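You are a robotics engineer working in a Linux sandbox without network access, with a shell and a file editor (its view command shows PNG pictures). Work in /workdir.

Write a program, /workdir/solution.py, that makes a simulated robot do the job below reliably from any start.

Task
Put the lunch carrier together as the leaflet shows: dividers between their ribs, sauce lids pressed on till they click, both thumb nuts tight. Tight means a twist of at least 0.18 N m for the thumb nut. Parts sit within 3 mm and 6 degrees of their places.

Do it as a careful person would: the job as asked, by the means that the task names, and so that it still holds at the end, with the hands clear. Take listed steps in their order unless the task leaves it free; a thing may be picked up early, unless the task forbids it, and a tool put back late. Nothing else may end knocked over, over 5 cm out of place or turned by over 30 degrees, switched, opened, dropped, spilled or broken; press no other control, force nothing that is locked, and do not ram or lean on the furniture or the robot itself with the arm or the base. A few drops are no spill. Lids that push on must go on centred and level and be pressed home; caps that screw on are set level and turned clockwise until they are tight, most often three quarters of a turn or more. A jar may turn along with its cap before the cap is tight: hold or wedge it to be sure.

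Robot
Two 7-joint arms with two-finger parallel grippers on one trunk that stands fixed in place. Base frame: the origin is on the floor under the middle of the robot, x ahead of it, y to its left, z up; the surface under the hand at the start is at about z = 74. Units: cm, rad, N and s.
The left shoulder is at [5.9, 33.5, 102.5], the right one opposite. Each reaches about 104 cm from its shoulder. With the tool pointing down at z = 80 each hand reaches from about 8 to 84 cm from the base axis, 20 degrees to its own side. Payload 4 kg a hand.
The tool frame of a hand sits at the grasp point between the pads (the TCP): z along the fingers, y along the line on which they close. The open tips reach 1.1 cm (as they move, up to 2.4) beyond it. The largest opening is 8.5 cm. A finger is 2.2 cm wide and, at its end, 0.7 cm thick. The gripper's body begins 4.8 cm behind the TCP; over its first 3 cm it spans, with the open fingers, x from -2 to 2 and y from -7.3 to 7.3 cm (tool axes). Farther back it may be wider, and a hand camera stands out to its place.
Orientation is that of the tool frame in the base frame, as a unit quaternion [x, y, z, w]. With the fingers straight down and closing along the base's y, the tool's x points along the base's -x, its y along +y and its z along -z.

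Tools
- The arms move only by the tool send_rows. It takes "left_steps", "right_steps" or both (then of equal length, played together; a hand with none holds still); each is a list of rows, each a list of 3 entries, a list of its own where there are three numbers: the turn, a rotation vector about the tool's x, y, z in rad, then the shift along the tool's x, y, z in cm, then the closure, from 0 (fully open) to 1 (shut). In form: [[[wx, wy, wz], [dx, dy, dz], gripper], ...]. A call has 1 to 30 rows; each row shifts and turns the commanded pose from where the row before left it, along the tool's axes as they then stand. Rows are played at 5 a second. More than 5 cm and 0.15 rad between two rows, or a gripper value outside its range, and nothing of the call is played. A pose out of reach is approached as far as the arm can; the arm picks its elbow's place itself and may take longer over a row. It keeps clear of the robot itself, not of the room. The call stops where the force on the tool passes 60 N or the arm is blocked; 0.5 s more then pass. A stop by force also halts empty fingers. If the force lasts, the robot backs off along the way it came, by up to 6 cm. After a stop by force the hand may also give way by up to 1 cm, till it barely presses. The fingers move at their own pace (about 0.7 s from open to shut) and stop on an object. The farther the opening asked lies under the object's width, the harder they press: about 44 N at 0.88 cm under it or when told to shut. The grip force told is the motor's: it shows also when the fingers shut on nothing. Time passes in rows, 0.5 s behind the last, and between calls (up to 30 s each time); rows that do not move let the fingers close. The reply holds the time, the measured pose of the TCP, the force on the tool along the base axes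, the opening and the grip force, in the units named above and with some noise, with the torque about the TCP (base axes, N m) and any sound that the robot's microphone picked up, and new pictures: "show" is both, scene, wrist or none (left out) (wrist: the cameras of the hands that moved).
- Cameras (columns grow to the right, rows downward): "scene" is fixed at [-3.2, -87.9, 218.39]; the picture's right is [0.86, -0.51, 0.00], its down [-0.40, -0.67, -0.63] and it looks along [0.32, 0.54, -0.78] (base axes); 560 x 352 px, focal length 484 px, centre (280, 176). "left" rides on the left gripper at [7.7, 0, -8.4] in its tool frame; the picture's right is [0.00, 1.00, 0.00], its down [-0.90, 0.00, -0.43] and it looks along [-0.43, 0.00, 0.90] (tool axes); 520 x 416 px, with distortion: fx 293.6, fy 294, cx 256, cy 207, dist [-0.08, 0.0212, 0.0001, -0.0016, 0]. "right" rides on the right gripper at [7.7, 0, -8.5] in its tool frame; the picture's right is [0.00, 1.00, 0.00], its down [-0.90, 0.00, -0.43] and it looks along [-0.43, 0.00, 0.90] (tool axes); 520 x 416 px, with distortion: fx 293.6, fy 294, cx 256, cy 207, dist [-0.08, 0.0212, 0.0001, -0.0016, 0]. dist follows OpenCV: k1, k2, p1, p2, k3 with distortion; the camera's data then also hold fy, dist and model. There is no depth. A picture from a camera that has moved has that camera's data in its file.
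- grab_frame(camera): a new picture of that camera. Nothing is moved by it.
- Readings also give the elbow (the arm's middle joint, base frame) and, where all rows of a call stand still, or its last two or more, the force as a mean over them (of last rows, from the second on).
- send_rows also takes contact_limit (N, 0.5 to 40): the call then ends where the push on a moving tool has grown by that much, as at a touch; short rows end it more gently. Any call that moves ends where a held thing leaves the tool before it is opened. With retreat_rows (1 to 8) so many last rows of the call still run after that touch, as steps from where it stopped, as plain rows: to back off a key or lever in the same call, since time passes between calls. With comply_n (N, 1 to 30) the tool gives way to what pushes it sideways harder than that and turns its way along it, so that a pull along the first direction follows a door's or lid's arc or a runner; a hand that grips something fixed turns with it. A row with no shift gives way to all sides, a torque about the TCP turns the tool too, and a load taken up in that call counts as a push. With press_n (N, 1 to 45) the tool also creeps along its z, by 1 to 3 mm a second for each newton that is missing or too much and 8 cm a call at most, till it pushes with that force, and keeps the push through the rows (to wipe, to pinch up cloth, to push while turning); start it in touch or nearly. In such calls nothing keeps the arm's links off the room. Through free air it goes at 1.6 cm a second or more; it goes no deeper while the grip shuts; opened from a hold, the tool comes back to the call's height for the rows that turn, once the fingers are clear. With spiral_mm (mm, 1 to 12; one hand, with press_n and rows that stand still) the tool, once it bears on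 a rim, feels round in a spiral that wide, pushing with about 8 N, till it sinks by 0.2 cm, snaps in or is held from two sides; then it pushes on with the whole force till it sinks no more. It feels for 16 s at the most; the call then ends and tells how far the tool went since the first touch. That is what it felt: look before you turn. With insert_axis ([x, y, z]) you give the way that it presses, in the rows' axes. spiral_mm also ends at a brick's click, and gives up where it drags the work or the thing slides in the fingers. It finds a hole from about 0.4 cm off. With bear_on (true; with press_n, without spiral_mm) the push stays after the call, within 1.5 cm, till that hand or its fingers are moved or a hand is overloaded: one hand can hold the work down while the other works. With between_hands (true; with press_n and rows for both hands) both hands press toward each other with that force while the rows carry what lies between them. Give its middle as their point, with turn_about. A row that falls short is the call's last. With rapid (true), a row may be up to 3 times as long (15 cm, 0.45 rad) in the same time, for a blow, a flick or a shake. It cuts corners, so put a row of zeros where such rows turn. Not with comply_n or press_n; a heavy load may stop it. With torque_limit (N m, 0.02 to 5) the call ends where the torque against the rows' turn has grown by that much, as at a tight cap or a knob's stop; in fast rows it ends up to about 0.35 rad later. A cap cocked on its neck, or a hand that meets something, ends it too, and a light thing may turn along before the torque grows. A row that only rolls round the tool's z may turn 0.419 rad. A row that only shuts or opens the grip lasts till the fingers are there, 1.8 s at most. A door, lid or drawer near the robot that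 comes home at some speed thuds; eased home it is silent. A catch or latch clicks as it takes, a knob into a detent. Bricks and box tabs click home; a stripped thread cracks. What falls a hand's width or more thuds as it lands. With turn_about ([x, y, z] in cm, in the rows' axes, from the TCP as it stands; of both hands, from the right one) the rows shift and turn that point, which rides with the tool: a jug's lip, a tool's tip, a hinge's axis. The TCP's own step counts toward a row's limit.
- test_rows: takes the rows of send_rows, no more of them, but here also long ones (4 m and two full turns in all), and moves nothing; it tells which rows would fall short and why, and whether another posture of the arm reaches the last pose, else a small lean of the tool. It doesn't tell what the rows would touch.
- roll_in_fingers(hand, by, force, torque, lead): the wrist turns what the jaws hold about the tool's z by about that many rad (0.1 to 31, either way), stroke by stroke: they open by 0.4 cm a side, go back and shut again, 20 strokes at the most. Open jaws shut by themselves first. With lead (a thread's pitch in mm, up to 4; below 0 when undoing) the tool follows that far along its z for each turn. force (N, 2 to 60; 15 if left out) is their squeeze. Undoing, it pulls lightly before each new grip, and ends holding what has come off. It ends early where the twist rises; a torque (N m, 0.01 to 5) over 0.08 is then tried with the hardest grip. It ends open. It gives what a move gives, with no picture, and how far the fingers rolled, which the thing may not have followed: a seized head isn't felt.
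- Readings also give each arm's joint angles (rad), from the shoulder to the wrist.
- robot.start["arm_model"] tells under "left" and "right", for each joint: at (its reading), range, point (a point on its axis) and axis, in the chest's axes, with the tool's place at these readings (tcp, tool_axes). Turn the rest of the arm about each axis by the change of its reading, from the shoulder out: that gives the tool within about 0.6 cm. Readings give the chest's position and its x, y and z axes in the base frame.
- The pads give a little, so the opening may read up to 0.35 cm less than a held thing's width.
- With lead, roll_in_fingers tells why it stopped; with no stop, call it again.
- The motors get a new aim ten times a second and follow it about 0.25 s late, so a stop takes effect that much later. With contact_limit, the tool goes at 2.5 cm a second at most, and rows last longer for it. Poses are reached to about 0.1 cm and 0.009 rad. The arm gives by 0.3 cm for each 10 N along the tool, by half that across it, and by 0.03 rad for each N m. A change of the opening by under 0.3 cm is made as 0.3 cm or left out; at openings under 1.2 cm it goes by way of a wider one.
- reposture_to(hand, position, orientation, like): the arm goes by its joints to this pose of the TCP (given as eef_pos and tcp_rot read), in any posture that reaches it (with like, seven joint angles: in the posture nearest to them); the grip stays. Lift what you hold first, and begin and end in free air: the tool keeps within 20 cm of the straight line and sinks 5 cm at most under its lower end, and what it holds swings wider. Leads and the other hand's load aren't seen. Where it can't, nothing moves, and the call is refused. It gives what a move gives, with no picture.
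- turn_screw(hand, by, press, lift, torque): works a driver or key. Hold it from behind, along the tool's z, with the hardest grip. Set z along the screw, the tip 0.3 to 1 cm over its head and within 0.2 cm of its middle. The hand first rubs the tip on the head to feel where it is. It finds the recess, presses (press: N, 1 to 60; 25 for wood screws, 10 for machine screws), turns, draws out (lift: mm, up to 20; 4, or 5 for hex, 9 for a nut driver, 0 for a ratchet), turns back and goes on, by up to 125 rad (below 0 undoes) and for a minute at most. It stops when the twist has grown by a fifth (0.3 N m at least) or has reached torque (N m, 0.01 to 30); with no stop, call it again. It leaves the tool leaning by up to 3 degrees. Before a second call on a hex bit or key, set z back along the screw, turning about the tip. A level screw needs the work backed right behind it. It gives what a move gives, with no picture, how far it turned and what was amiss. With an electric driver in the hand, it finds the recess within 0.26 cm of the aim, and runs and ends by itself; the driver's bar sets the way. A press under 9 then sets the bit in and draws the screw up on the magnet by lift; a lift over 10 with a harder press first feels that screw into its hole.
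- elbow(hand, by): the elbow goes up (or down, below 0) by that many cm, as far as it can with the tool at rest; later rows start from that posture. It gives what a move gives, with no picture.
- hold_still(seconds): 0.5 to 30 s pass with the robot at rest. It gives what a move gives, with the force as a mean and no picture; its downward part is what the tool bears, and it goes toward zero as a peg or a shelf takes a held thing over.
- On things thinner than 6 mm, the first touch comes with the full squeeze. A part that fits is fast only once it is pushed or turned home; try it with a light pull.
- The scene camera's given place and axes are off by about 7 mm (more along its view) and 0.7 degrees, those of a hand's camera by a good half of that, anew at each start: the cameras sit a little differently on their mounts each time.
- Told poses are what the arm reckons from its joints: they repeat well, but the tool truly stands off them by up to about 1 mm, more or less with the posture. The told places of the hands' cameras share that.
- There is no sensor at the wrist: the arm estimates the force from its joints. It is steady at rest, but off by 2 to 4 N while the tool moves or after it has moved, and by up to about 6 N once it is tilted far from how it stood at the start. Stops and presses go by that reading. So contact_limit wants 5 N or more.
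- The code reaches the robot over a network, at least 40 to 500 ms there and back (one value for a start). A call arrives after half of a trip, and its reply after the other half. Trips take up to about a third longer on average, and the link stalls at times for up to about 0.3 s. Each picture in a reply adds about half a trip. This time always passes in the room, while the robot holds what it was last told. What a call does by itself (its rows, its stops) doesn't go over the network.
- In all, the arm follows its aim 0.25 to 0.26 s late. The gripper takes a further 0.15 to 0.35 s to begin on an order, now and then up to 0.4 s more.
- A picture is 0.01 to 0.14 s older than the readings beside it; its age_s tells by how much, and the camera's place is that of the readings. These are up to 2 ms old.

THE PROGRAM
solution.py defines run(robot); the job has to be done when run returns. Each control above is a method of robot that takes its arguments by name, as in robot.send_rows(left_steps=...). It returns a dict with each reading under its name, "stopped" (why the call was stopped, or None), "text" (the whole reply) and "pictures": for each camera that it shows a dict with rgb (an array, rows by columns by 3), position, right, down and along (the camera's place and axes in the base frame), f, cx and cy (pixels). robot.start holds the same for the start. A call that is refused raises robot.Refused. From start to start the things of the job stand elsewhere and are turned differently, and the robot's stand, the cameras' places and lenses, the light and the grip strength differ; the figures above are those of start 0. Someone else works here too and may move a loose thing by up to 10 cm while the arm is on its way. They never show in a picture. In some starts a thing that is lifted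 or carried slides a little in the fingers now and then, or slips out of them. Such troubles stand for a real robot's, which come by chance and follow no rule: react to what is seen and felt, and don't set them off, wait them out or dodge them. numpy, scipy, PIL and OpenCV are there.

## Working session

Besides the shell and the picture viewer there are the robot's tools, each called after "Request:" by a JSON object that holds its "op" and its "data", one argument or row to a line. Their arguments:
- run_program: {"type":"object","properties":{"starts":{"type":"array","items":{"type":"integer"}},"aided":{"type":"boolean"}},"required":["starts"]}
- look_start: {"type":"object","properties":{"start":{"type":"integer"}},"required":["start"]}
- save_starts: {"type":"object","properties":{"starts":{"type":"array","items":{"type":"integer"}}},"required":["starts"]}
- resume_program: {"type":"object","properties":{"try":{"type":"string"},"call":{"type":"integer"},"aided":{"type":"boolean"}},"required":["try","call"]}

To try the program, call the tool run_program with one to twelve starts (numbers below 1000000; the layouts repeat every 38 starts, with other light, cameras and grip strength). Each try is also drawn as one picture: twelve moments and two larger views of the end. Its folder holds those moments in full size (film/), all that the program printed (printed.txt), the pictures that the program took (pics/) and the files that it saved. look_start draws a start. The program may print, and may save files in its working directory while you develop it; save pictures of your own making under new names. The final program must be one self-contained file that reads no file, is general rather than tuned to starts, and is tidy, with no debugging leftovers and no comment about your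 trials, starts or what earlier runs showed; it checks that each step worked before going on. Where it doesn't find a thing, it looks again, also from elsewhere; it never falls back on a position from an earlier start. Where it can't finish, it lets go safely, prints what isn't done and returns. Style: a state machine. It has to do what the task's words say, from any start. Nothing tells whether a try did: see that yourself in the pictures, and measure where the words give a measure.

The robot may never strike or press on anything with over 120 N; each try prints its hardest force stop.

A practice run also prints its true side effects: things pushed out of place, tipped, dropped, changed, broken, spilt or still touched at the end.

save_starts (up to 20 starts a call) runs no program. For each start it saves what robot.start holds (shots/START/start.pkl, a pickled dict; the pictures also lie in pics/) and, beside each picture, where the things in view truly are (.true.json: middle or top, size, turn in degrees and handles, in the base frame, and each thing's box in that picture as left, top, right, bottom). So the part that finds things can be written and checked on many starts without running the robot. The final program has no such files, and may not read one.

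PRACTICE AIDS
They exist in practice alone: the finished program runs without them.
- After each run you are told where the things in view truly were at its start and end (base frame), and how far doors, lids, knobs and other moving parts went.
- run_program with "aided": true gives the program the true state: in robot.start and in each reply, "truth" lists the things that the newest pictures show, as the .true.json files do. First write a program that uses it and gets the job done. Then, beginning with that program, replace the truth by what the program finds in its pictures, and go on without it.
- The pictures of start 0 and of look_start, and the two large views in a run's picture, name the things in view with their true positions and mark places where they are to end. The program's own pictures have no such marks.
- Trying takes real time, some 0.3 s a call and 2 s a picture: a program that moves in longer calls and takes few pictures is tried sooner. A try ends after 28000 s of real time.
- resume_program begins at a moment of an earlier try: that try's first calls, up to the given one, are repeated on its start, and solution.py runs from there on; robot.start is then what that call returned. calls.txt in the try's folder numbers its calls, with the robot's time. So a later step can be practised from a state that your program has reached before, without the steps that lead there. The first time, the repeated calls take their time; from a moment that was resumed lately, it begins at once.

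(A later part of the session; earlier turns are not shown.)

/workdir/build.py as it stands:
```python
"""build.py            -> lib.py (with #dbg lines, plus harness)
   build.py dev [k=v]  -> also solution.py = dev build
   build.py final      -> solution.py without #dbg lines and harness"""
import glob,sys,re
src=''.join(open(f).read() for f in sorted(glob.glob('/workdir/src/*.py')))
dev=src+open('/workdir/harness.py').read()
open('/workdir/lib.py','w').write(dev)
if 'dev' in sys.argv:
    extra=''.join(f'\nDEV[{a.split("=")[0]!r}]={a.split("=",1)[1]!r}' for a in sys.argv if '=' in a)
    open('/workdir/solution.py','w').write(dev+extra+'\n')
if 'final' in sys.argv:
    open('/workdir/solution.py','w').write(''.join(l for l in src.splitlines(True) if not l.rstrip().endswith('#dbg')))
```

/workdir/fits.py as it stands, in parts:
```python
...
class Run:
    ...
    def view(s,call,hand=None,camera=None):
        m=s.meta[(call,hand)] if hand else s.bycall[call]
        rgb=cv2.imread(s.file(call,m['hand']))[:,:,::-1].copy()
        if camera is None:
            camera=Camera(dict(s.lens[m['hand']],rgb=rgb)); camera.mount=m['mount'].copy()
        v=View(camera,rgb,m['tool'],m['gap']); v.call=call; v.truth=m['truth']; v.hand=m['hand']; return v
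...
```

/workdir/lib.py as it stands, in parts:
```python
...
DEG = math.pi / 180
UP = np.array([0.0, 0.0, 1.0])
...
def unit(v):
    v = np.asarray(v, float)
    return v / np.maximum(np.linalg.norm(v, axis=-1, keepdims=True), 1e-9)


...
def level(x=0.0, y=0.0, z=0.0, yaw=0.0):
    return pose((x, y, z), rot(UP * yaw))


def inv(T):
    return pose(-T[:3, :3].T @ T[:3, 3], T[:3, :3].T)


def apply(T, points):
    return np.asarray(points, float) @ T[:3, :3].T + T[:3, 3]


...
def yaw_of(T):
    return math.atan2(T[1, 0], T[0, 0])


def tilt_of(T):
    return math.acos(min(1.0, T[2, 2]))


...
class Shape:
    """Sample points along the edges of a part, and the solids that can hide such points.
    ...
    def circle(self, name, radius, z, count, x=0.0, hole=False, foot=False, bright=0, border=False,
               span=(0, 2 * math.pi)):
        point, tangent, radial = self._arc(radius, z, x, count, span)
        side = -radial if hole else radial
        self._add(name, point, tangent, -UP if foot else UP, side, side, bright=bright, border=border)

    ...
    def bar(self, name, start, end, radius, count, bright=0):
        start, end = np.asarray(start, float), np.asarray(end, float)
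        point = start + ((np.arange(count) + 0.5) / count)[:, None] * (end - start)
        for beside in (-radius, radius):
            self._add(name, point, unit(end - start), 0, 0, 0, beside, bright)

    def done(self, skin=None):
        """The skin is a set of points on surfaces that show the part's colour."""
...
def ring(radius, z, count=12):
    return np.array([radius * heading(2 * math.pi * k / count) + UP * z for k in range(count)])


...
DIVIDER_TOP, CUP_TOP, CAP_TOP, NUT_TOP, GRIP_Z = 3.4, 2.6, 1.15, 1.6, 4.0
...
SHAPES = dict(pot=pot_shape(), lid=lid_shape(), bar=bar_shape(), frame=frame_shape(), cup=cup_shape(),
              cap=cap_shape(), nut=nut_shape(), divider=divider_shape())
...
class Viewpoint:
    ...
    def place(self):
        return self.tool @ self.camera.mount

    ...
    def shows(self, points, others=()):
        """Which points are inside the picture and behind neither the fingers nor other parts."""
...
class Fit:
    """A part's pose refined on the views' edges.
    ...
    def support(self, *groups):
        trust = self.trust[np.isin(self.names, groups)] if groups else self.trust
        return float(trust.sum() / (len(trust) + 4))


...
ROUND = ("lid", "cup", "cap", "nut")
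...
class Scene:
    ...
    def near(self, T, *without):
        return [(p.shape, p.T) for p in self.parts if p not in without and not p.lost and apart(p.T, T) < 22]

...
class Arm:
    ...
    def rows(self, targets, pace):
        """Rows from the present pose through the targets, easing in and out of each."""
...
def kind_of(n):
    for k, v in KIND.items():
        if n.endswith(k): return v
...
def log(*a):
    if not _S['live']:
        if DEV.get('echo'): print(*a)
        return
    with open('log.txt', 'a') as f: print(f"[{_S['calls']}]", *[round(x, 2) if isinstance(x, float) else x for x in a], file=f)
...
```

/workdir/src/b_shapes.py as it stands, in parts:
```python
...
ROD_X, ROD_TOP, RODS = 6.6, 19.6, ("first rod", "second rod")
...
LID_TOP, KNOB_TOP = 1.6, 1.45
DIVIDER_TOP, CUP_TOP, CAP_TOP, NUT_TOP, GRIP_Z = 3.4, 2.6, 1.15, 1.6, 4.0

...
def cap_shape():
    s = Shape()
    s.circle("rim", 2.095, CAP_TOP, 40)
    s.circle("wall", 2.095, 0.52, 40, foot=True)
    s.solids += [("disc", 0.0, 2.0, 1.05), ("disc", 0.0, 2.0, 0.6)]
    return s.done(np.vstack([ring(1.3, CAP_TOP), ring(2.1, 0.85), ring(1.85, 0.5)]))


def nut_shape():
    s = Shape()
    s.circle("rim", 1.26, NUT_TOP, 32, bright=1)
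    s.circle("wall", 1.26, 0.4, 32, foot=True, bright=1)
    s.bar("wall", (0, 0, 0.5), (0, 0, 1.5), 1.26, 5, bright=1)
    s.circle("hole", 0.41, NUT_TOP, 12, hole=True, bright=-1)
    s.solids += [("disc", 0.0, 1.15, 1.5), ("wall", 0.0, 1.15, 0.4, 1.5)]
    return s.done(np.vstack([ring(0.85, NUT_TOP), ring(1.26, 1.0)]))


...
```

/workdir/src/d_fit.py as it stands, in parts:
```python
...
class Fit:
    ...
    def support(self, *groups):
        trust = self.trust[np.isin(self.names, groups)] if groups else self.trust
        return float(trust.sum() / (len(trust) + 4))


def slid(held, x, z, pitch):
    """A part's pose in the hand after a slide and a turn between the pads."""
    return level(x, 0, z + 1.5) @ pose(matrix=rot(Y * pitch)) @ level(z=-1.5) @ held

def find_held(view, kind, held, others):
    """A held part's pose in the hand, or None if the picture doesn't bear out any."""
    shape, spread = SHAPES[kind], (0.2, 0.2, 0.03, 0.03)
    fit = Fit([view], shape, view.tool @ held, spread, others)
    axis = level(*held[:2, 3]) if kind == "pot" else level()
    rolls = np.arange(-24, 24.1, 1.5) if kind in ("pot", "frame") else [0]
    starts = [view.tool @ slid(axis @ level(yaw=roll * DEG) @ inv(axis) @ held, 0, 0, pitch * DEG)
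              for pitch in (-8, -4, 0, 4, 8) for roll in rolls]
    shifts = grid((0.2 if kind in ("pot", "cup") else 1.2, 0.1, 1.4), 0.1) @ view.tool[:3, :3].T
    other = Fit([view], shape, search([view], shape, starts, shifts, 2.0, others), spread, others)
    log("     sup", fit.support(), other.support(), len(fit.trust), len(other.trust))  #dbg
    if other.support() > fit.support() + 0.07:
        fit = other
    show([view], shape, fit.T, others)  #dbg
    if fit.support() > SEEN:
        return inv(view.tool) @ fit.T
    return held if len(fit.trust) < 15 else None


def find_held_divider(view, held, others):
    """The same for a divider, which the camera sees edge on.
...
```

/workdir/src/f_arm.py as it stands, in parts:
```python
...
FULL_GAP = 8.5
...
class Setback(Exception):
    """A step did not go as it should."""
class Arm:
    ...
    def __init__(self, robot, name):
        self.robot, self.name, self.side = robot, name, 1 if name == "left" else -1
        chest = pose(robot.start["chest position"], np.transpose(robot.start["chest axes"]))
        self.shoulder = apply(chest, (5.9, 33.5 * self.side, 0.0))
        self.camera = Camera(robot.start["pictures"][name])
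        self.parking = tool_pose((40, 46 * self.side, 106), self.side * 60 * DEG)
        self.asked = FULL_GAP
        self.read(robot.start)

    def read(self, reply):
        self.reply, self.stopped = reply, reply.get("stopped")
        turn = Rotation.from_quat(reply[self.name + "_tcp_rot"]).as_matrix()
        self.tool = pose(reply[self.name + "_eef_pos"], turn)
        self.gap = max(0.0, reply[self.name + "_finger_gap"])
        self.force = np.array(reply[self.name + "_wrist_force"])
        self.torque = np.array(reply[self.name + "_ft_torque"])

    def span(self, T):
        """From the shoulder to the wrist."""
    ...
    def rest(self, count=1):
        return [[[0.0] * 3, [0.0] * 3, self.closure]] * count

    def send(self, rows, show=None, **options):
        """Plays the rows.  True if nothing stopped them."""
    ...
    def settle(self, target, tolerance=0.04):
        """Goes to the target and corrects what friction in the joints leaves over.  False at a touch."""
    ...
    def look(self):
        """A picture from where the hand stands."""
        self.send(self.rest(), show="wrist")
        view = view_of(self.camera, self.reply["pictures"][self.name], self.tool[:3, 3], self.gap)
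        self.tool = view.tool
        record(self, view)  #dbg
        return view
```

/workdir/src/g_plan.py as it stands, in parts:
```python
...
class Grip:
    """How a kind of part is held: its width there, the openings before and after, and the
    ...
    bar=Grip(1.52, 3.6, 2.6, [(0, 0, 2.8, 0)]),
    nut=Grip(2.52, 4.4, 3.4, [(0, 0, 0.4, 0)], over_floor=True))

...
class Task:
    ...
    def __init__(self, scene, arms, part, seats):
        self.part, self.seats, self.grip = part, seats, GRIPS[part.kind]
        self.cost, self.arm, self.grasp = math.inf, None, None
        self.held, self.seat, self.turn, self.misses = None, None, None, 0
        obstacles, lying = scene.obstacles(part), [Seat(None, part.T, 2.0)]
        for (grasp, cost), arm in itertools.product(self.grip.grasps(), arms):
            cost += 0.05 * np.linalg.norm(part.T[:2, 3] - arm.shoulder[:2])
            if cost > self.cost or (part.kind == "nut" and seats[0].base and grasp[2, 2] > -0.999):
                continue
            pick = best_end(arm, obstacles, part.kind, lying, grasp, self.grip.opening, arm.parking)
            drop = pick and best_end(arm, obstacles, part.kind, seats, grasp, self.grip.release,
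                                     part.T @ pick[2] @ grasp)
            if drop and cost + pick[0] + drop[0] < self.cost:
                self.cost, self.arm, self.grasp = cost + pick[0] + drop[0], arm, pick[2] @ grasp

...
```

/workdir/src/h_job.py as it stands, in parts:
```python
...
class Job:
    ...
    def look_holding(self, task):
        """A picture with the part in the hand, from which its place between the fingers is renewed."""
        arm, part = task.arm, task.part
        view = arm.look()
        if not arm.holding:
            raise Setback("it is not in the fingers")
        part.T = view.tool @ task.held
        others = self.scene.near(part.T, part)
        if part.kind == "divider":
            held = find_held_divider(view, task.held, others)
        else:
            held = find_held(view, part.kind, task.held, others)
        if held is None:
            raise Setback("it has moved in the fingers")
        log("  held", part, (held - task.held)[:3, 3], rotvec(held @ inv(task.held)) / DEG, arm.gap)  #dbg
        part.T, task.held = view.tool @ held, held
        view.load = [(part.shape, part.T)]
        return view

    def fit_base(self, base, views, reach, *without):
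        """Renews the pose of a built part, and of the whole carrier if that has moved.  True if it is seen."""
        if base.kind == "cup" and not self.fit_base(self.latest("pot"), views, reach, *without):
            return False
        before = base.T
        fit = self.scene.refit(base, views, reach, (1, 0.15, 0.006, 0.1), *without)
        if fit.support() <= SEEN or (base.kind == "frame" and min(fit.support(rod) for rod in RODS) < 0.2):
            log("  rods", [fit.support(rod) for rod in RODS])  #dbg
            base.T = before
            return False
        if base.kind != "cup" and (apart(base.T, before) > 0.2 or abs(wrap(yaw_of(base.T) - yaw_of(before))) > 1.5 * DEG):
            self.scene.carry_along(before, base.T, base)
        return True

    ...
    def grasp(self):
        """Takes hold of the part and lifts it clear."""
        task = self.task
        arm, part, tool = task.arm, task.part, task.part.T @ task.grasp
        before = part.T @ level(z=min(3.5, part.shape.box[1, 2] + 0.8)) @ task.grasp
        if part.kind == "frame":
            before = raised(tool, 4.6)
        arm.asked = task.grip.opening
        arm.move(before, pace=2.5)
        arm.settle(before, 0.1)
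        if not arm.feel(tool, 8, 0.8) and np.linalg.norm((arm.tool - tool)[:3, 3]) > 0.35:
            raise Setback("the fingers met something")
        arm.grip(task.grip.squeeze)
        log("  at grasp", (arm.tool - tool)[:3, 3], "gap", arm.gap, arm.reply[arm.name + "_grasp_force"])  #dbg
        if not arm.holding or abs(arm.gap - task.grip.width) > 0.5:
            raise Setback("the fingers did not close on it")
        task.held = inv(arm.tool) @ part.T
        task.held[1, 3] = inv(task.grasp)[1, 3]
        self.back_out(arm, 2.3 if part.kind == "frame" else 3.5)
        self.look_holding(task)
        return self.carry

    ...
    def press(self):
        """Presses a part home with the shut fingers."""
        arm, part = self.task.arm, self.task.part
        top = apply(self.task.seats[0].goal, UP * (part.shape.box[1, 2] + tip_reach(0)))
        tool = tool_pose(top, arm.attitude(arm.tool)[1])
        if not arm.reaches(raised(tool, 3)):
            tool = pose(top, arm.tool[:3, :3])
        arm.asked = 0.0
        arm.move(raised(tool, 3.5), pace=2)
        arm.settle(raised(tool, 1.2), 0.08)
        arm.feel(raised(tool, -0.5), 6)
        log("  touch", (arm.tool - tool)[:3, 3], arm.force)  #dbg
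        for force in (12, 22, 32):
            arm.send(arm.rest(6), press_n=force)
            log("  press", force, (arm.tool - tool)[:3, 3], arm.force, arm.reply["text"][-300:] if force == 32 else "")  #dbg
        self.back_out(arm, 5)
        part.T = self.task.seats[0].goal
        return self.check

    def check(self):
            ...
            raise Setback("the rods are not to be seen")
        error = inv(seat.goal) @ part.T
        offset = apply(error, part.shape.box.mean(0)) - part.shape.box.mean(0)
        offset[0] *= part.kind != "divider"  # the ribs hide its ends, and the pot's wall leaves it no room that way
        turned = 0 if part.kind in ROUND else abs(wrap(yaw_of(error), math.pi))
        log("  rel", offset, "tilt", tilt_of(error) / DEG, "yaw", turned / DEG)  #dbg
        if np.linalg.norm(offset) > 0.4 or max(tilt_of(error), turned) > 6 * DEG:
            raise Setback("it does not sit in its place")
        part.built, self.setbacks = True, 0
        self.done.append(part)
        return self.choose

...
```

View /workdir/runs/015_start1/film.png

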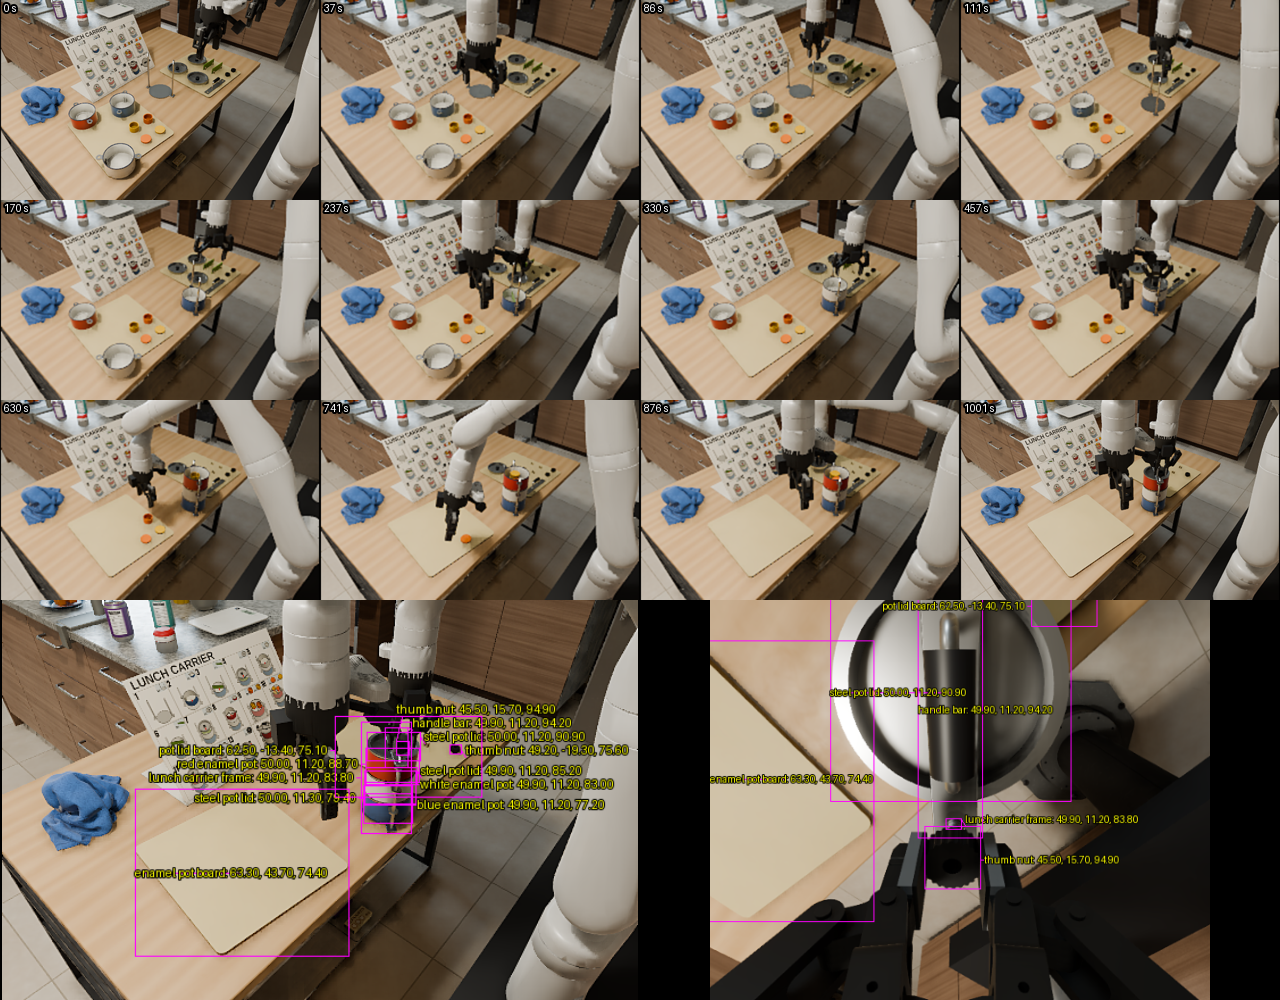

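```bash
cd /workdir && export OMP_NUM_THREADS=1 && cat > t8.py <<'E'
from fits import *
# errors of all logged fits against truth
import sys
def truth_of(v,kind,T):
    ts=[t for t in (v.truth or []) if kind_of(t['name'])==kind]
    if not ts: return None
    mid=apply(T,UP*SHAPES[kind].box[1,2]/2)
    return min(ts,key=lambda t:np.linalg.norm(np.array(t['centre'])-mid))
if __name__=='__main__':
  r=Run(sys.argv[1])
  for f in r.fits:
    if f['kind'] not in sys.argv[2].split(','): continue
    m=r.bycall[f['views'][-1][0]]
    class V: truth=m['truth']
    t=truth_of(V,f['kind'],f['T'])
    if t is None: continue
    mid=apply(f['T'],UP*SHAPES[f['kind']].box[1,2]/2); e=mid-np.array(t['centre'])
    loc=apply(inv(m['tool']),mid)
    print(f['call'],f['kind'],len(f['views']),'held' if np.linalg.norm(loc)<3.5 and m['gap']<5 else '    ','err(base)',e,'err(tool)',m['tool'][:3,:3].T@e,'tilt',round(tilt_of(f['T'])/DEG,1),t.get('tilt'),t['size'])
E
python t8.py 015_start1 nut,cap,bar | cut -c1-140; CROP=380 COLS=4 python fits.py 015_start1 471:nut 473:nut 479:nut 485:nut 487:nut 493:nut 330:cap 335:cap 365:cap 370:cap 389:cap 394:cap
```

```text
328 cap 1      err(base) [-0.02   0.052 -0.076] err(tool) [-0.044  0.033  0.076] tilt 0.3 0 [4.2, 4.2, 1.2]
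330 cap 2      err(base) [ 0.036  0.027 -0.216] err(tool) [-0.039 -0.027  0.216] tilt 2.7 0 [4.2, 4.2, 1.2]
335 cap 1 held err(base) [-0.021 -0.007 -0.193] err(tool) [0.015 0.018 0.193] tilt 0.5 1 [4.2, 4.2, 1.2]
337 cap 1 held err(base) [ 0.     0.019 -0.194] err(tool) [-0.014 -0.014  0.194] tilt 0.2 1 [4.2, 4.2, 1.2]
339 cap 1 held err(base) [-0.082  0.028 -0.075] err(tool) [-0.077  0.039  0.075] tilt 1.2 1 [4.2, 4.2, 1.2]
361 cap 2      err(base) [-0.04  -0.01  -0.096] err(tool) [-0.021  0.036  0.096] tilt 3.0 0 [4.2, 4.2, 1.2]
363 cap 1      err(base) [-0.028 -0.01  -0.086] err(tool) [0.048 0.004 0.078] tilt 8.1 0 [4.2, 4.2, 1.2]
365 cap 2      err(base) [ 0.007 -0.008 -0.069] err(tool) [ 0.019 -0.017  0.065] tilt 4.9 0 [4.2, 4.2, 1.2]
370 cap 1 held err(base) [ 0.183  0.189 -0.252] err(tool) [-0.167 -0.022  0.324] tilt 2.1 1 [4.2, 4.2, 1.2]
379 cap 3      err(base) [-0.085  0.011 -0.28 ] err(tool) [-0.035 -0.079  0.28 ] tilt 8.5 0 [4.2, 4.2, 1.2]
382 cap 1      err(base) [-0.028 -0.012 -0.122] err(tool) [0.058 0.005 0.112] tilt 7.2 0 [4.2, 4.2, 1.2]
384 cap 2      err(base) [ 0.01  -0.015 -0.156] err(tool) [ 0.043 -0.028  0.148] tilt 4.7 0 [4.2, 4.2, 1.2]
389 cap 1 held err(base) [ 0.326  0.31  -0.453] err(tool) [-0.292 -0.055  0.565] tilt 3.3 0 [4.2, 4.2, 1.2]
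392 cap 1 held err(base) [ 0.014 -0.082 -0.015] err(tool) [ 0.07   0.048 -0.001] tilt 3.7 3 [4.2, 4.2, 1.2]
394 cap 1 held err(base) [ 0.076 -0.062  0.011] err(tool) [ 0.09  -0.011 -0.041] tilt 0.8 0 [4.2, 4.2, 1.2]
418 cap 2      err(base) [-0.044  0.016 -0.025] err(tool) [-0.042  0.022  0.025] tilt 3.1 0 [4.2, 4.2, 1.2]
446 bar 1      err(base) [-0.097  0.089 -0.125] err(tool) [ 0.085 -0.103  0.123] tilt 0.3 0 [15.6, 2.4, 4.8]
448 bar 2      err(base) [-0.075  0.081 -0.118] err(tool) [ 0.078 -0.08   0.117] tilt 0.2 0 [15.6, 2.4, 4.8]
454 bar 1 held err(base) [-0.021  0.085 -0.231] err(tool) [ 0.083 -0.025  0.231] tilt 0.8 0 [15.6, 2.4, 4.8]
456 bar 1 held err(base) [-0.106 -0.001 -0.261] err(tool) [ 0.071 -0.079  0.261] tilt 1.0 1 [15.6, 2.4, 4.8]
458 bar 1 held err(base) [-0.097  0.007 -0.268] err(tool) [ 0.07  -0.062  0.27 ] tilt 0.7 1 [15.6, 2.4, 4.8]
469 bar 2      err(base) [-0.043  0.063 -0.112] err(tool) [0.074 0.015 0.113] tilt 0.6 0 [15.6, 2.4, 4.8]
471 nut 1      err(base) [-0.101  0.05  -0.169] err(tool) [ 0.08  -0.064  0.175] tilt 5.8 0 [2.6, 2.6, 1.6]
473 nut 2      err(base) [-0.099  0.047 -0.134] err(tool) [ 0.076 -0.066  0.141] tilt 4.0 0 [2.6, 2.6, 1.6]
479 nut 1 held err(base) [-0.017 -0.115 -0.243] err(tool) [-0.098 -0.037  0.247] tilt 3.8 3 [2.6, 2.6, 1.6]
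481 nut 1 held err(base) [ 0.03  -0.138 -0.263] err(tool) [-0.117 -0.078  0.264] tilt 0.3 1 [2.6, 2.6, 1.6]
483 nut 1 held err(base) [ 0.116 -0.092 -0.286] err(tool) [-0.136 -0.059  0.286] tilt 0.8 1 [2.6, 2.6, 1.6]
485 nut 1 held err(base) [-0.049 -0.172 -0.239] err(tool) [-0.178 -0.005  0.239] tilt 0.6 1 [2.6, 2.6, 1.6]
487 nut 1 held err(base) [-0.196  0.088 -0.28 ] err(tool) [-0.212 -0.036  0.28 ] tilt 0.7 2 [2.6, 2.6, 1.6]
491 nut 1 held err(base) [-0.15   0.117 -0.335] err(tool) [-0.184  0.023  0.338] tilt 0.1 1 [2.6, 2.6, 1.6]
493 nut 1 held err(base) [-0.171  0.199 -0.368] err(tool) [-0.257 -0.023  0.371] tilt 0.3 1 [2.6, 2.6, 1.6]
```

View /workdir/v/m.png

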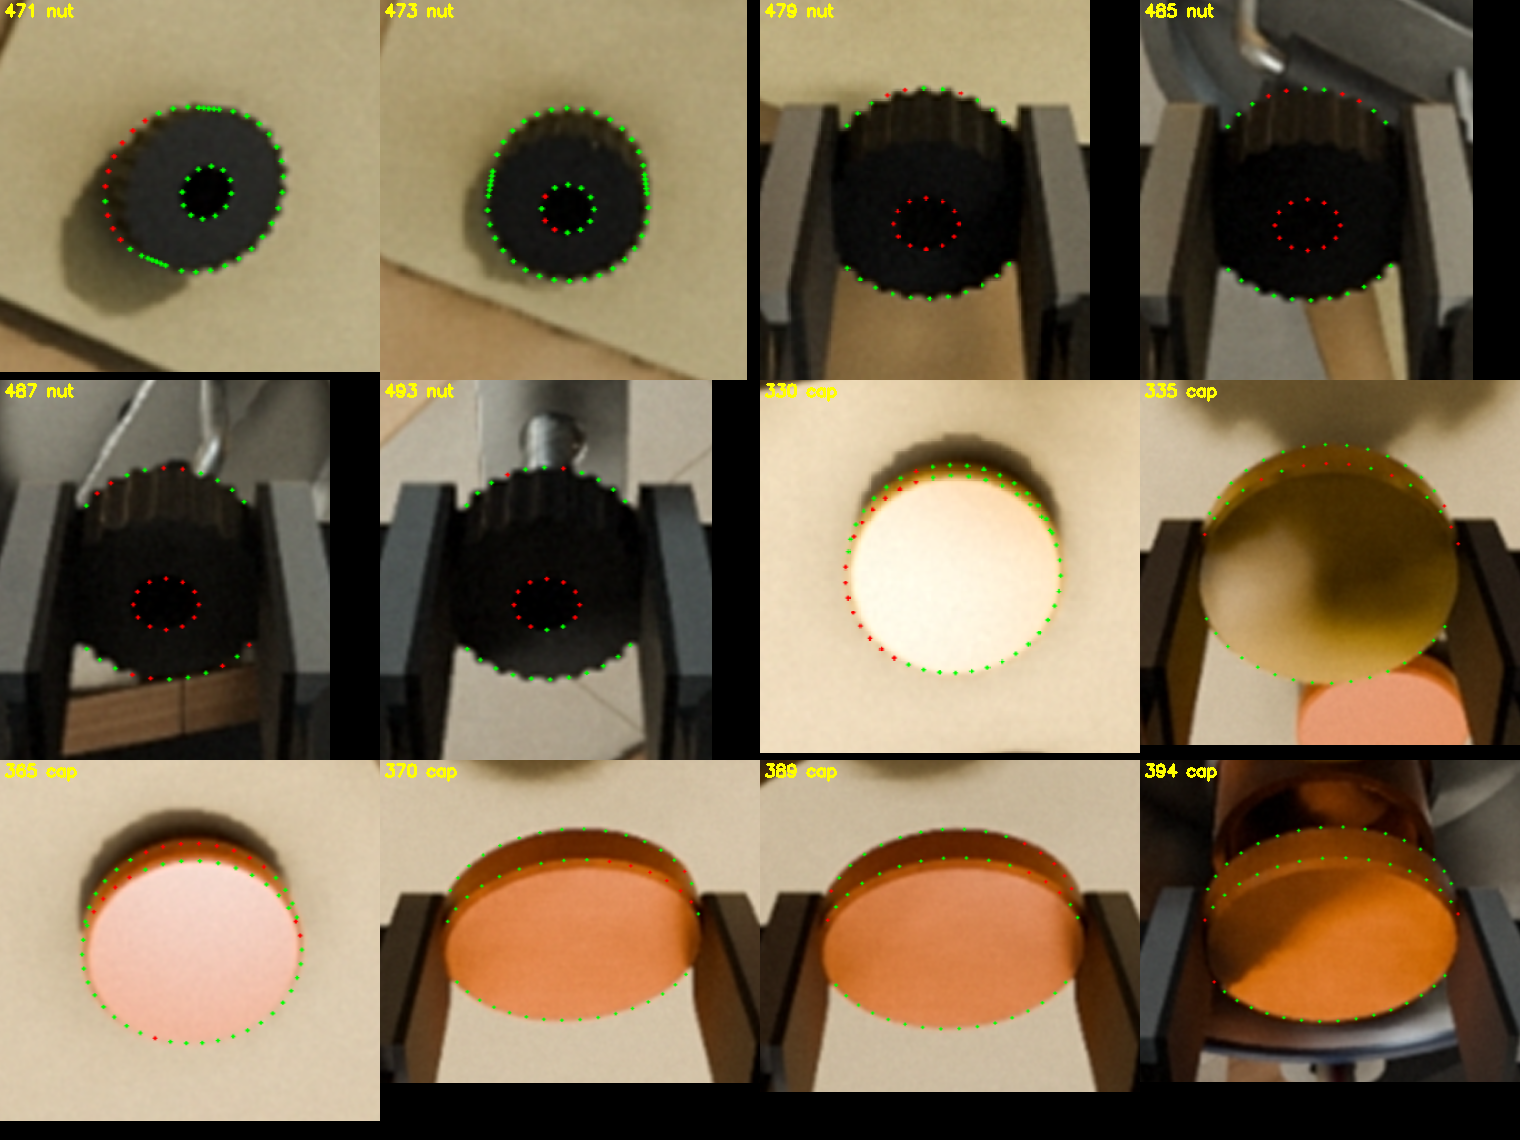

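```bash
cd /workdir && export OMP_NUM_THREADS=1 && cat > t9.py <<'E'
from fits import *
from t8 import truth_of
import sys,itertools
def cases(kind,runs):
    out=[]
    for run in runs:
        r=Run(run)
        for (call,hand),m in r.meta.items():
            if call<31 or not m['truth']: continue
            for t in m['truth']:
                if kind_of(t['name'])!=kind or t.get('tilt',0)>1: continue
                T=level(*t['centre'][:2],t['centre'][2]-t['size'][2]/2)
                d=np.linalg.norm(T[:3,3]-(m['tool']@m['mount'])[:3,3])
                if d>26 or (T[2,3]>80 and np.linalg.norm(T[:3,3]-m['tool'][:3,3])>4): continue
                v=r.view(call,hand)
                if v.shows(apply(T,SHAPES[kind].skin)).mean()>.6: out.append((v,T,d))
    return out
def score(shape,cs):
    E=[];S=[]
    for v,T,d in cs:
        f=Fit([v],shape,T,(1,1,1e-3,1e-3),widths=(2,1.5,1,1)); s=unit(T[:3,3]-v.place[:3,3])
        E.append((f.T-T)[:3,3]@s/d*100); S.append(f.support())
    E=np.array(E); near=np.array([d<13 for _,_,d in cs])
    return f'near {np.median(E[near]):.1f}±{E[near].std():.1f}% far {np.median(E[~near]):.1f}±{E[~near].std():.1f}% sup {np.mean(S):.3f}'
def nut(r,z0,z1,h):
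    s = Shape()
    s.circle("rim", r, z1, 32, bright=1)
    s.circle("wall", r, z0, 32, foot=True, bright=1)
    s.bar("wall", (0, 0, 0.5), (0, 0, 1.5), r, 5, bright=1)
    s.circle("hole", h, NUT_TOP, 12, hole=True, bright=-1)
    s.solids += [("disc", 0.0, 1.15, 1.5), ("wall", 0.0, 1.15, 0.5, 1.5)]
    return s.done(np.vstack([ring(0.85, NUT_TOP), ring(1.26, 1.0)]))
def cap(r,z0,z1,rt,zt):
    s = Shape()
    s.circle("rim", r, z1, 40, border=True)
    s.circle("top", rt, zt, 40); 
    s.rows[-1][3]=unit(s.rows[-1][3]+UP*.0)
    s.circle("wall", r, z0, 40, foot=True)
    s.solids += [("disc", 0.0, 1.95, 1.0), ("disc", 0.0, 2.0, 0.65)]
    return s.done(SHAPES['cap'].skin)
if __name__=='__main__':
  cs=cases('nut',['015_start1','014_start2','014_start35']); print(len(cs),sum(d<13 for *_,d in cs))
  for p in itertools.product((1.22,1.26),(.4,.5),(1.55,1.6),(.41,)): print(p,score(nut(*p),cs))
  cs=cases('cap',['015_start1','014_start2','014_start35']); print(len(cs),sum(d<13 for *_,d in cs)); print(score(SHAPES['cap'],cs))
  for p in itertools.product((2.095,),(.52,.6),(1.05,1.12),(1.95,2.0,2.04),(1.2,)): print(p,score(cap(*p),cs))
E
python t9.py
```

```text
37 0
(1.22, 0.4, 1.55, 0.41) near nan±nan% far -0.2±0.8% sup 0.520
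(1.22, 0.4, 1.6, 0.41) near nan±nan% far 0.5±0.9% sup 0.502
(1.22, 0.5, 1.55, 0.41) near nan±nan% far -1.2±0.6% sup 0.557
(1.22, 0.5, 1.6, 0.41) near nan±nan% far -0.4±0.6% sup 0.540
(1.26, 0.4, 1.55, 0.41) near nan±nan% far 2.1±0.7% sup 0.530
(1.26, 0.4, 1.6, 0.41) near nan±nan% far 2.7±0.9% sup 0.508
(1.26, 0.5, 1.55, 0.41) near nan±nan% far 1.2±0.6% sup 0.564
(1.26, 0.5, 1.6, 0.41) near nan±nan% far 1.9±0.6% sup 0.546
27 6
near 0.9±0.9% far 0.2±1.0% sup 0.627
(2.095, 0.52, 1.05, 1.95, 1.2) near -1.2±0.8% far -1.3±0.6% sup 0.509
(2.095, 0.52, 1.05, 2.0, 1.2) near 0.0±0.8% far -0.9±0.5% sup 0.599
(2.095, 0.52, 1.05, 2.04, 1.2) near 0.7±0.8% far -0.5±0.7% sup 0.555
(2.095, 0.52, 1.12, 1.95, 1.2) near -1.0±0.7% far -0.4±0.6% sup 0.490
(2.095, 0.52, 1.12, 2.0, 1.2) near 0.3±0.8% far -0.4±0.6% sup 0.586
(2.095, 0.52, 1.12, 2.04, 1.2) near 1.2±0.9% far -0.1±0.6% sup 0.587
(2.095, 0.6, 1.05, 1.95, 1.2) near -2.0±0.9% far -1.7±0.6% sup 0.537
(2.095, 0.6, 1.05, 2.0, 1.2) near -0.3±0.8% far -1.2±0.6% sup 0.565
(2.095, 0.6, 1.05, 2.04, 1.2) near 0.6±0.8% far -0.9±0.8% sup 0.536
(2.095, 0.6, 1.12, 1.95, 1.2) near -1.8±0.7% far -1.0±0.6% sup 0.520
(2.095, 0.6, 1.12, 2.0, 1.2) near -0.1±0.8% far -0.7±0.6% sup 0.547
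(2.095, 0.6, 1.12, 2.04, 1.2) near 1.0±1.0% far -0.6±0.8% sup 0.571
numpy/_core/fromnumeric.py:3860: RuntimeWarning: Mean of empty slice.
  return _methods._mean(a, axis=axis, dtype=dtype,
numpy/_core/_methods.py:144: RuntimeWarning: invalid value encountered in scalar divide
  ret = ret.dtype.type(ret / rcount)
numpy/_core/_methods.py:222: RuntimeWarning: Degrees of freedom <= 0 for slice
  ret = _var(a, axis=axis, dtype=dtype, out=out, ddof=ddof,
numpy/_core/_methods.py:180: RuntimeWarning: invalid value encountered in divide
  arrmean = um.true_divide(arrmean, div, out=arrmean,
numpy/_core/_methods.py:214: RuntimeWarning: invalid value encountered in scalar divide
  ret = ret.dtype.type(ret / rcount)
```

```bash
cd /workdir && export OMP_NUM_THREADS=1 && sed -i 's/SHAPES\[kind\].skin)).mean()>.6/SHAPES[kind].skin)).mean()>.45/' t9.py && cat > t10.py <<'E'
from t9 import *
def tilt(shape,cs):
    return np.mean([tilt_of(Fit([v],shape,T,(1,1,.15,.1),widths=(3,2,1.5,1,1)).T)/DEG for v,T,d in cs]).round(1)
cs=cases('nut',['015_start1','014_start2','014_start35']); print(len(cs),sum(d<13 for *_,d in cs))
for p in itertools.product((1.25,1.27),(.5,.58),(1.48,1.54),(.41,)): print(p,score(nut(*p),cs),tilt(nut(*p),cs))
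cs=cases('cap',['015_start1','014_start2','014_start35']); print(score(SHAPES['cap'],cs),tilt(SHAPES['cap'],cs))
for p in itertools.product((2.1,),(.5,.56),(1.08,),(1.99,2.02),(1.17,1.2)): print(p,score(cap(*p),cs),tilt(cap(*p),cs))
E
python t10.py 2>/dev/null
```

```text
38 0
(1.25, 0.5, 1.48, 0.41) near nan±nan% far -0.3±0.7% sup 0.566 1.4
(1.25, 0.5, 1.54, 0.41) near nan±nan% far 0.5±0.7% sup 0.566 1.0
(1.25, 0.58, 1.48, 0.41) near nan±nan% far -1.0±0.9% sup 0.561 1.7
(1.25, 0.58, 1.54, 0.41) near nan±nan% far -0.3±0.8% sup 0.571 1.0
(1.27, 0.5, 1.48, 0.41) near nan±nan% far 0.7±0.8% sup 0.568 1.3
(1.27, 0.5, 1.54, 0.41) near nan±nan% far 1.6±0.7% sup 0.565 1.1
(1.27, 0.58, 1.48, 0.41) near nan±nan% far 0.2±1.0% sup 0.560 1.6
(1.27, 0.58, 1.54, 0.41) near nan±nan% far 0.9±0.8% sup 0.569 1.0
near 0.9±0.9% far 0.2±0.9% sup 0.637 1.9
(2.1, 0.5, 1.08, 1.99, 1.17) near -0.2±0.9% far -0.5±0.5% sup 0.564 1.3
(2.1, 0.5, 1.08, 1.99, 1.2) near 0.1±0.9% far -0.5±0.5% sup 0.576 1.4
(2.1, 0.5, 1.08, 2.02, 1.17) near 0.6±0.9% far -0.3±0.6% sup 0.584 1.4
(2.1, 0.5, 1.08, 2.02, 1.2) near 0.8±0.9% far -0.3±0.6% sup 0.603 1.5
(2.1, 0.56, 1.08, 1.99, 1.17) near -0.5±0.8% far -0.7±0.5% sup 0.542 1.4
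(2.1, 0.56, 1.08, 1.99, 1.2) near -0.3±0.9% far -0.8±0.5% sup 0.570 1.3
(2.1, 0.56, 1.08, 2.02, 1.17) near 0.3±0.8% far -0.6±0.6% sup 0.551 1.7
(2.1, 0.56, 1.08, 2.02, 1.2) near 0.5±0.8% far -0.6±0.6% sup 0.568 1.7
```

```bash
cd /workdir && export OMP_NUM_THREADS=1 && python - <<'E'
def sub(p,a,b,n=1):
    s=open(p).read(); assert s.count(a)>=1,(p,a); open(p,'w').write(s.replace(a,b) if n==0 else s.replace(a,b,n))
B,D,F,H='src/b_shapes.py','src/d_fit.py','src/f_arm.py','src/h_job.py'
sub(B,'''    s.circle("rim", 2.095, CAP_TOP, 40)
    s.circle("wall", 2.095, 0.52, 40, foot=True)
    s.solids += [("disc", 0.0, 2.0, 1.05), ("disc", 0.0, 2.0, 0.6)]
''','''    s.circle("top", 2.01, CAP_TOP, 40)
    s.circle("rim", 2.1, 1.08, 40, border=True)
    s.circle("wall", 2.1, 0.5, 40, foot=True)
    s.solids += [("disc", 0.0, 1.95, 1.0), ("disc", 0.0, 2.0, 0.65)]
''')
sub(B,"3.4, 2.6, 1.15, 1.6, 4.0","3.4, 2.6, 1.19, 1.6, 4.0")
sub(B,'''    s.circle("rim", 1.26, NUT_TOP, 32, bright=1)
    s.circle("wall", 1.26, 0.4, 32, foot=True, bright=1)
    s.bar("wall", (0, 0, 0.5), (0, 0, 1.5), 1.26, 5, bright=1)''','''    s.circle("rim", 1.25, 1.54, 32, bright=1)
    s.circle("wall", 1.25, 0.54, 32, foot=True, bright=1)
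    s.bar("wall", (0, 0, 0.55), (0, 0, 1.5), 1.25, 5, bright=1)''')
sub(B,'("wall", 0.0, 1.15, 0.4, 1.5)','("wall", 0.0, 1.15, 0.55, 1.5)')
sub(D,'''        return float(trust.sum() / (len(trust) + 4))
''','''        return float(trust.sum() / (len(trust) + 4))

    def lacks(self, group):
        """True if these edges should be in plain view, and are not there."""
        return (self.names == group).sum() > 15 and self.support(group) < 0.15
''')
sub(H,'''min(fit.support(rod) for rod in RODS) < 0.2):''','''any(map(fit.lacks, RODS))):''')
sub(H,'''(base.kind == "frame" and any(map(fit.lacks, RODS)))''','''any(map(fit.lacks, RODS))''')
sub(F,'''        self.torque = np.array(reply[self.name + "_ft_torque"])
''','''        self.torque = np.array(reply[self.name + "_ft_torque"])
        self.heard += str(reply.get("heard") or "")
''')
sub(F,"        self.asked = FULL_GAP\n","        self.asked, self.heard = FULL_GAP, \"\"\n")
sub(H,'''            held = find_held_divider(view, task.held, others)
        else:
            held = find_held(view, part.kind, task.held, others)
''','''            held = find_held_divider(view, task.gripped, others)
        else:
            held = find_held(view, part.kind, task.gripped, others)
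''')
sub(H,'''        part.T, task.held = view.tool @ held, held
''','''        if np.abs(apply(held, part.shape.box) - apply(task.gripped, part.shape.box)).max() > 0.25:
            task.gripped = held
        part.T, task.held = view.tool @ held, held
''')
sub(H,'''        task.held[1, 3] = inv(task.grasp)[1, 3]
''','''        task.held[1, 3] = inv(task.grasp)[1, 3]
        task.gripped, arm.heard = task.held, ""
''')
sub('src/g_plan.py',"self.held, self.seat, self.turn, self.misses = None, None, None, 0","self.gripped, self.held, self.seat, self.turn, self.misses = None, None, None, None, 0")
sub(D,"shape, spread = SHAPES[kind], (0.2, 0.2, 0.03, 0.03)","shape, spread = SHAPES[kind], (0.15, 0.1, 0.03, 0.03)")
sub(D,"starts, shifts, 2.0, others), spread, others)","starts, shifts, 2.0, others), (0.3, 0.3, 0.05, 0.05), others)")
sub(H,'''        arm.settle(before, 0.1)
''','''        arm.settle(before, 0.1)
        view, others = arm.look(), self.scene.near(part.T, part)
        fit = Fit([view], part.shape, part.T, (0.15, 0.1, 0.02, 0.02), others)
        log("  last look", (fit.T - part.T)[:3, 3], fit.support(), len(fit.trust))  #dbg
        if len(fit.trust) > 20 and fit.support() < 0.25:
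            raise Setback("it has been moved")
''')
sub(H,'''        for force in (12, 22, 32):
            arm.send(arm.rest(6), press_n=force)
            log("  press", force, (arm.tool - tool)[:3, 3], arm.force, arm.reply["text"][-300:] if force == 32 else "")  #dbg
''','''        for force in (14, 22, 32):
            arm.send(arm.rest(6), press_n=force)
            log("  press", force, (arm.tool - tool)[:3, 3], arm.force, arm.heard)  #dbg
            if "snap" in arm.heard:
                break
''')
sub(H,'''        part.built, self.setbacks = True, 0
''','''        if part.kind in ROUND:
            part.T = level(*part.T[:3, 3], yaw_of(seat.goal))
        part.built, self.setbacks = True, 0
''')
sub('src/g_plan.py',"nut=Grip(2.52,","nut=Grip(2.45,")
E
python t8.py 015_start1 frame | cut -c1-100; python build.py dev
```

```text
260 frame 1      err(base) [ 0.022 -0.     0.101] err(tool) [ 0.016 -0.016 -0.101] tilt 0.2 0 [15.6,
262 frame 2      err(base) [ 0.006 -0.025  0.102] err(tool) [ 0.022  0.014 -0.102] tilt 0.1 0 [15.6,
272 frame 2      err(base) [-0.023 -0.023  0.035] err(tool) [-0.     0.032 -0.035] tilt 0.1 0 [15.6,
456 frame 1      err(base) [-0.036  0.006  0.015] err(tool) [ 0.03  -0.021 -0.015] tilt 0.1 0 [15.6,
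458 frame 2      err(base) [-0.037  0.009  0.011] err(tool) [ 0.033 -0.02  -0.011] tilt 0.1 0 [15.6,
469 frame 2      err(base) [-0.027  0.015 -0.001] err(tool) [ 0.03  -0.008  0.001] tilt 0.0 0 [15.6,
481 frame 1      err(base) [-0.029  0.007 -0.066] err(tool) [ 0.026 -0.015  0.066] tilt 0.0 0 [15.6,
491 frame 1      err(base) [ 0.009  0.012 -0.025] err(tool) [-0.002 -0.015  0.025] tilt 0.1 0 [15.6,
493 frame 2      err(base) [ 0.01   0.012 -0.036] err(tool) [-0.001 -0.015  0.036] tilt 0.1 0 [15.6,
```

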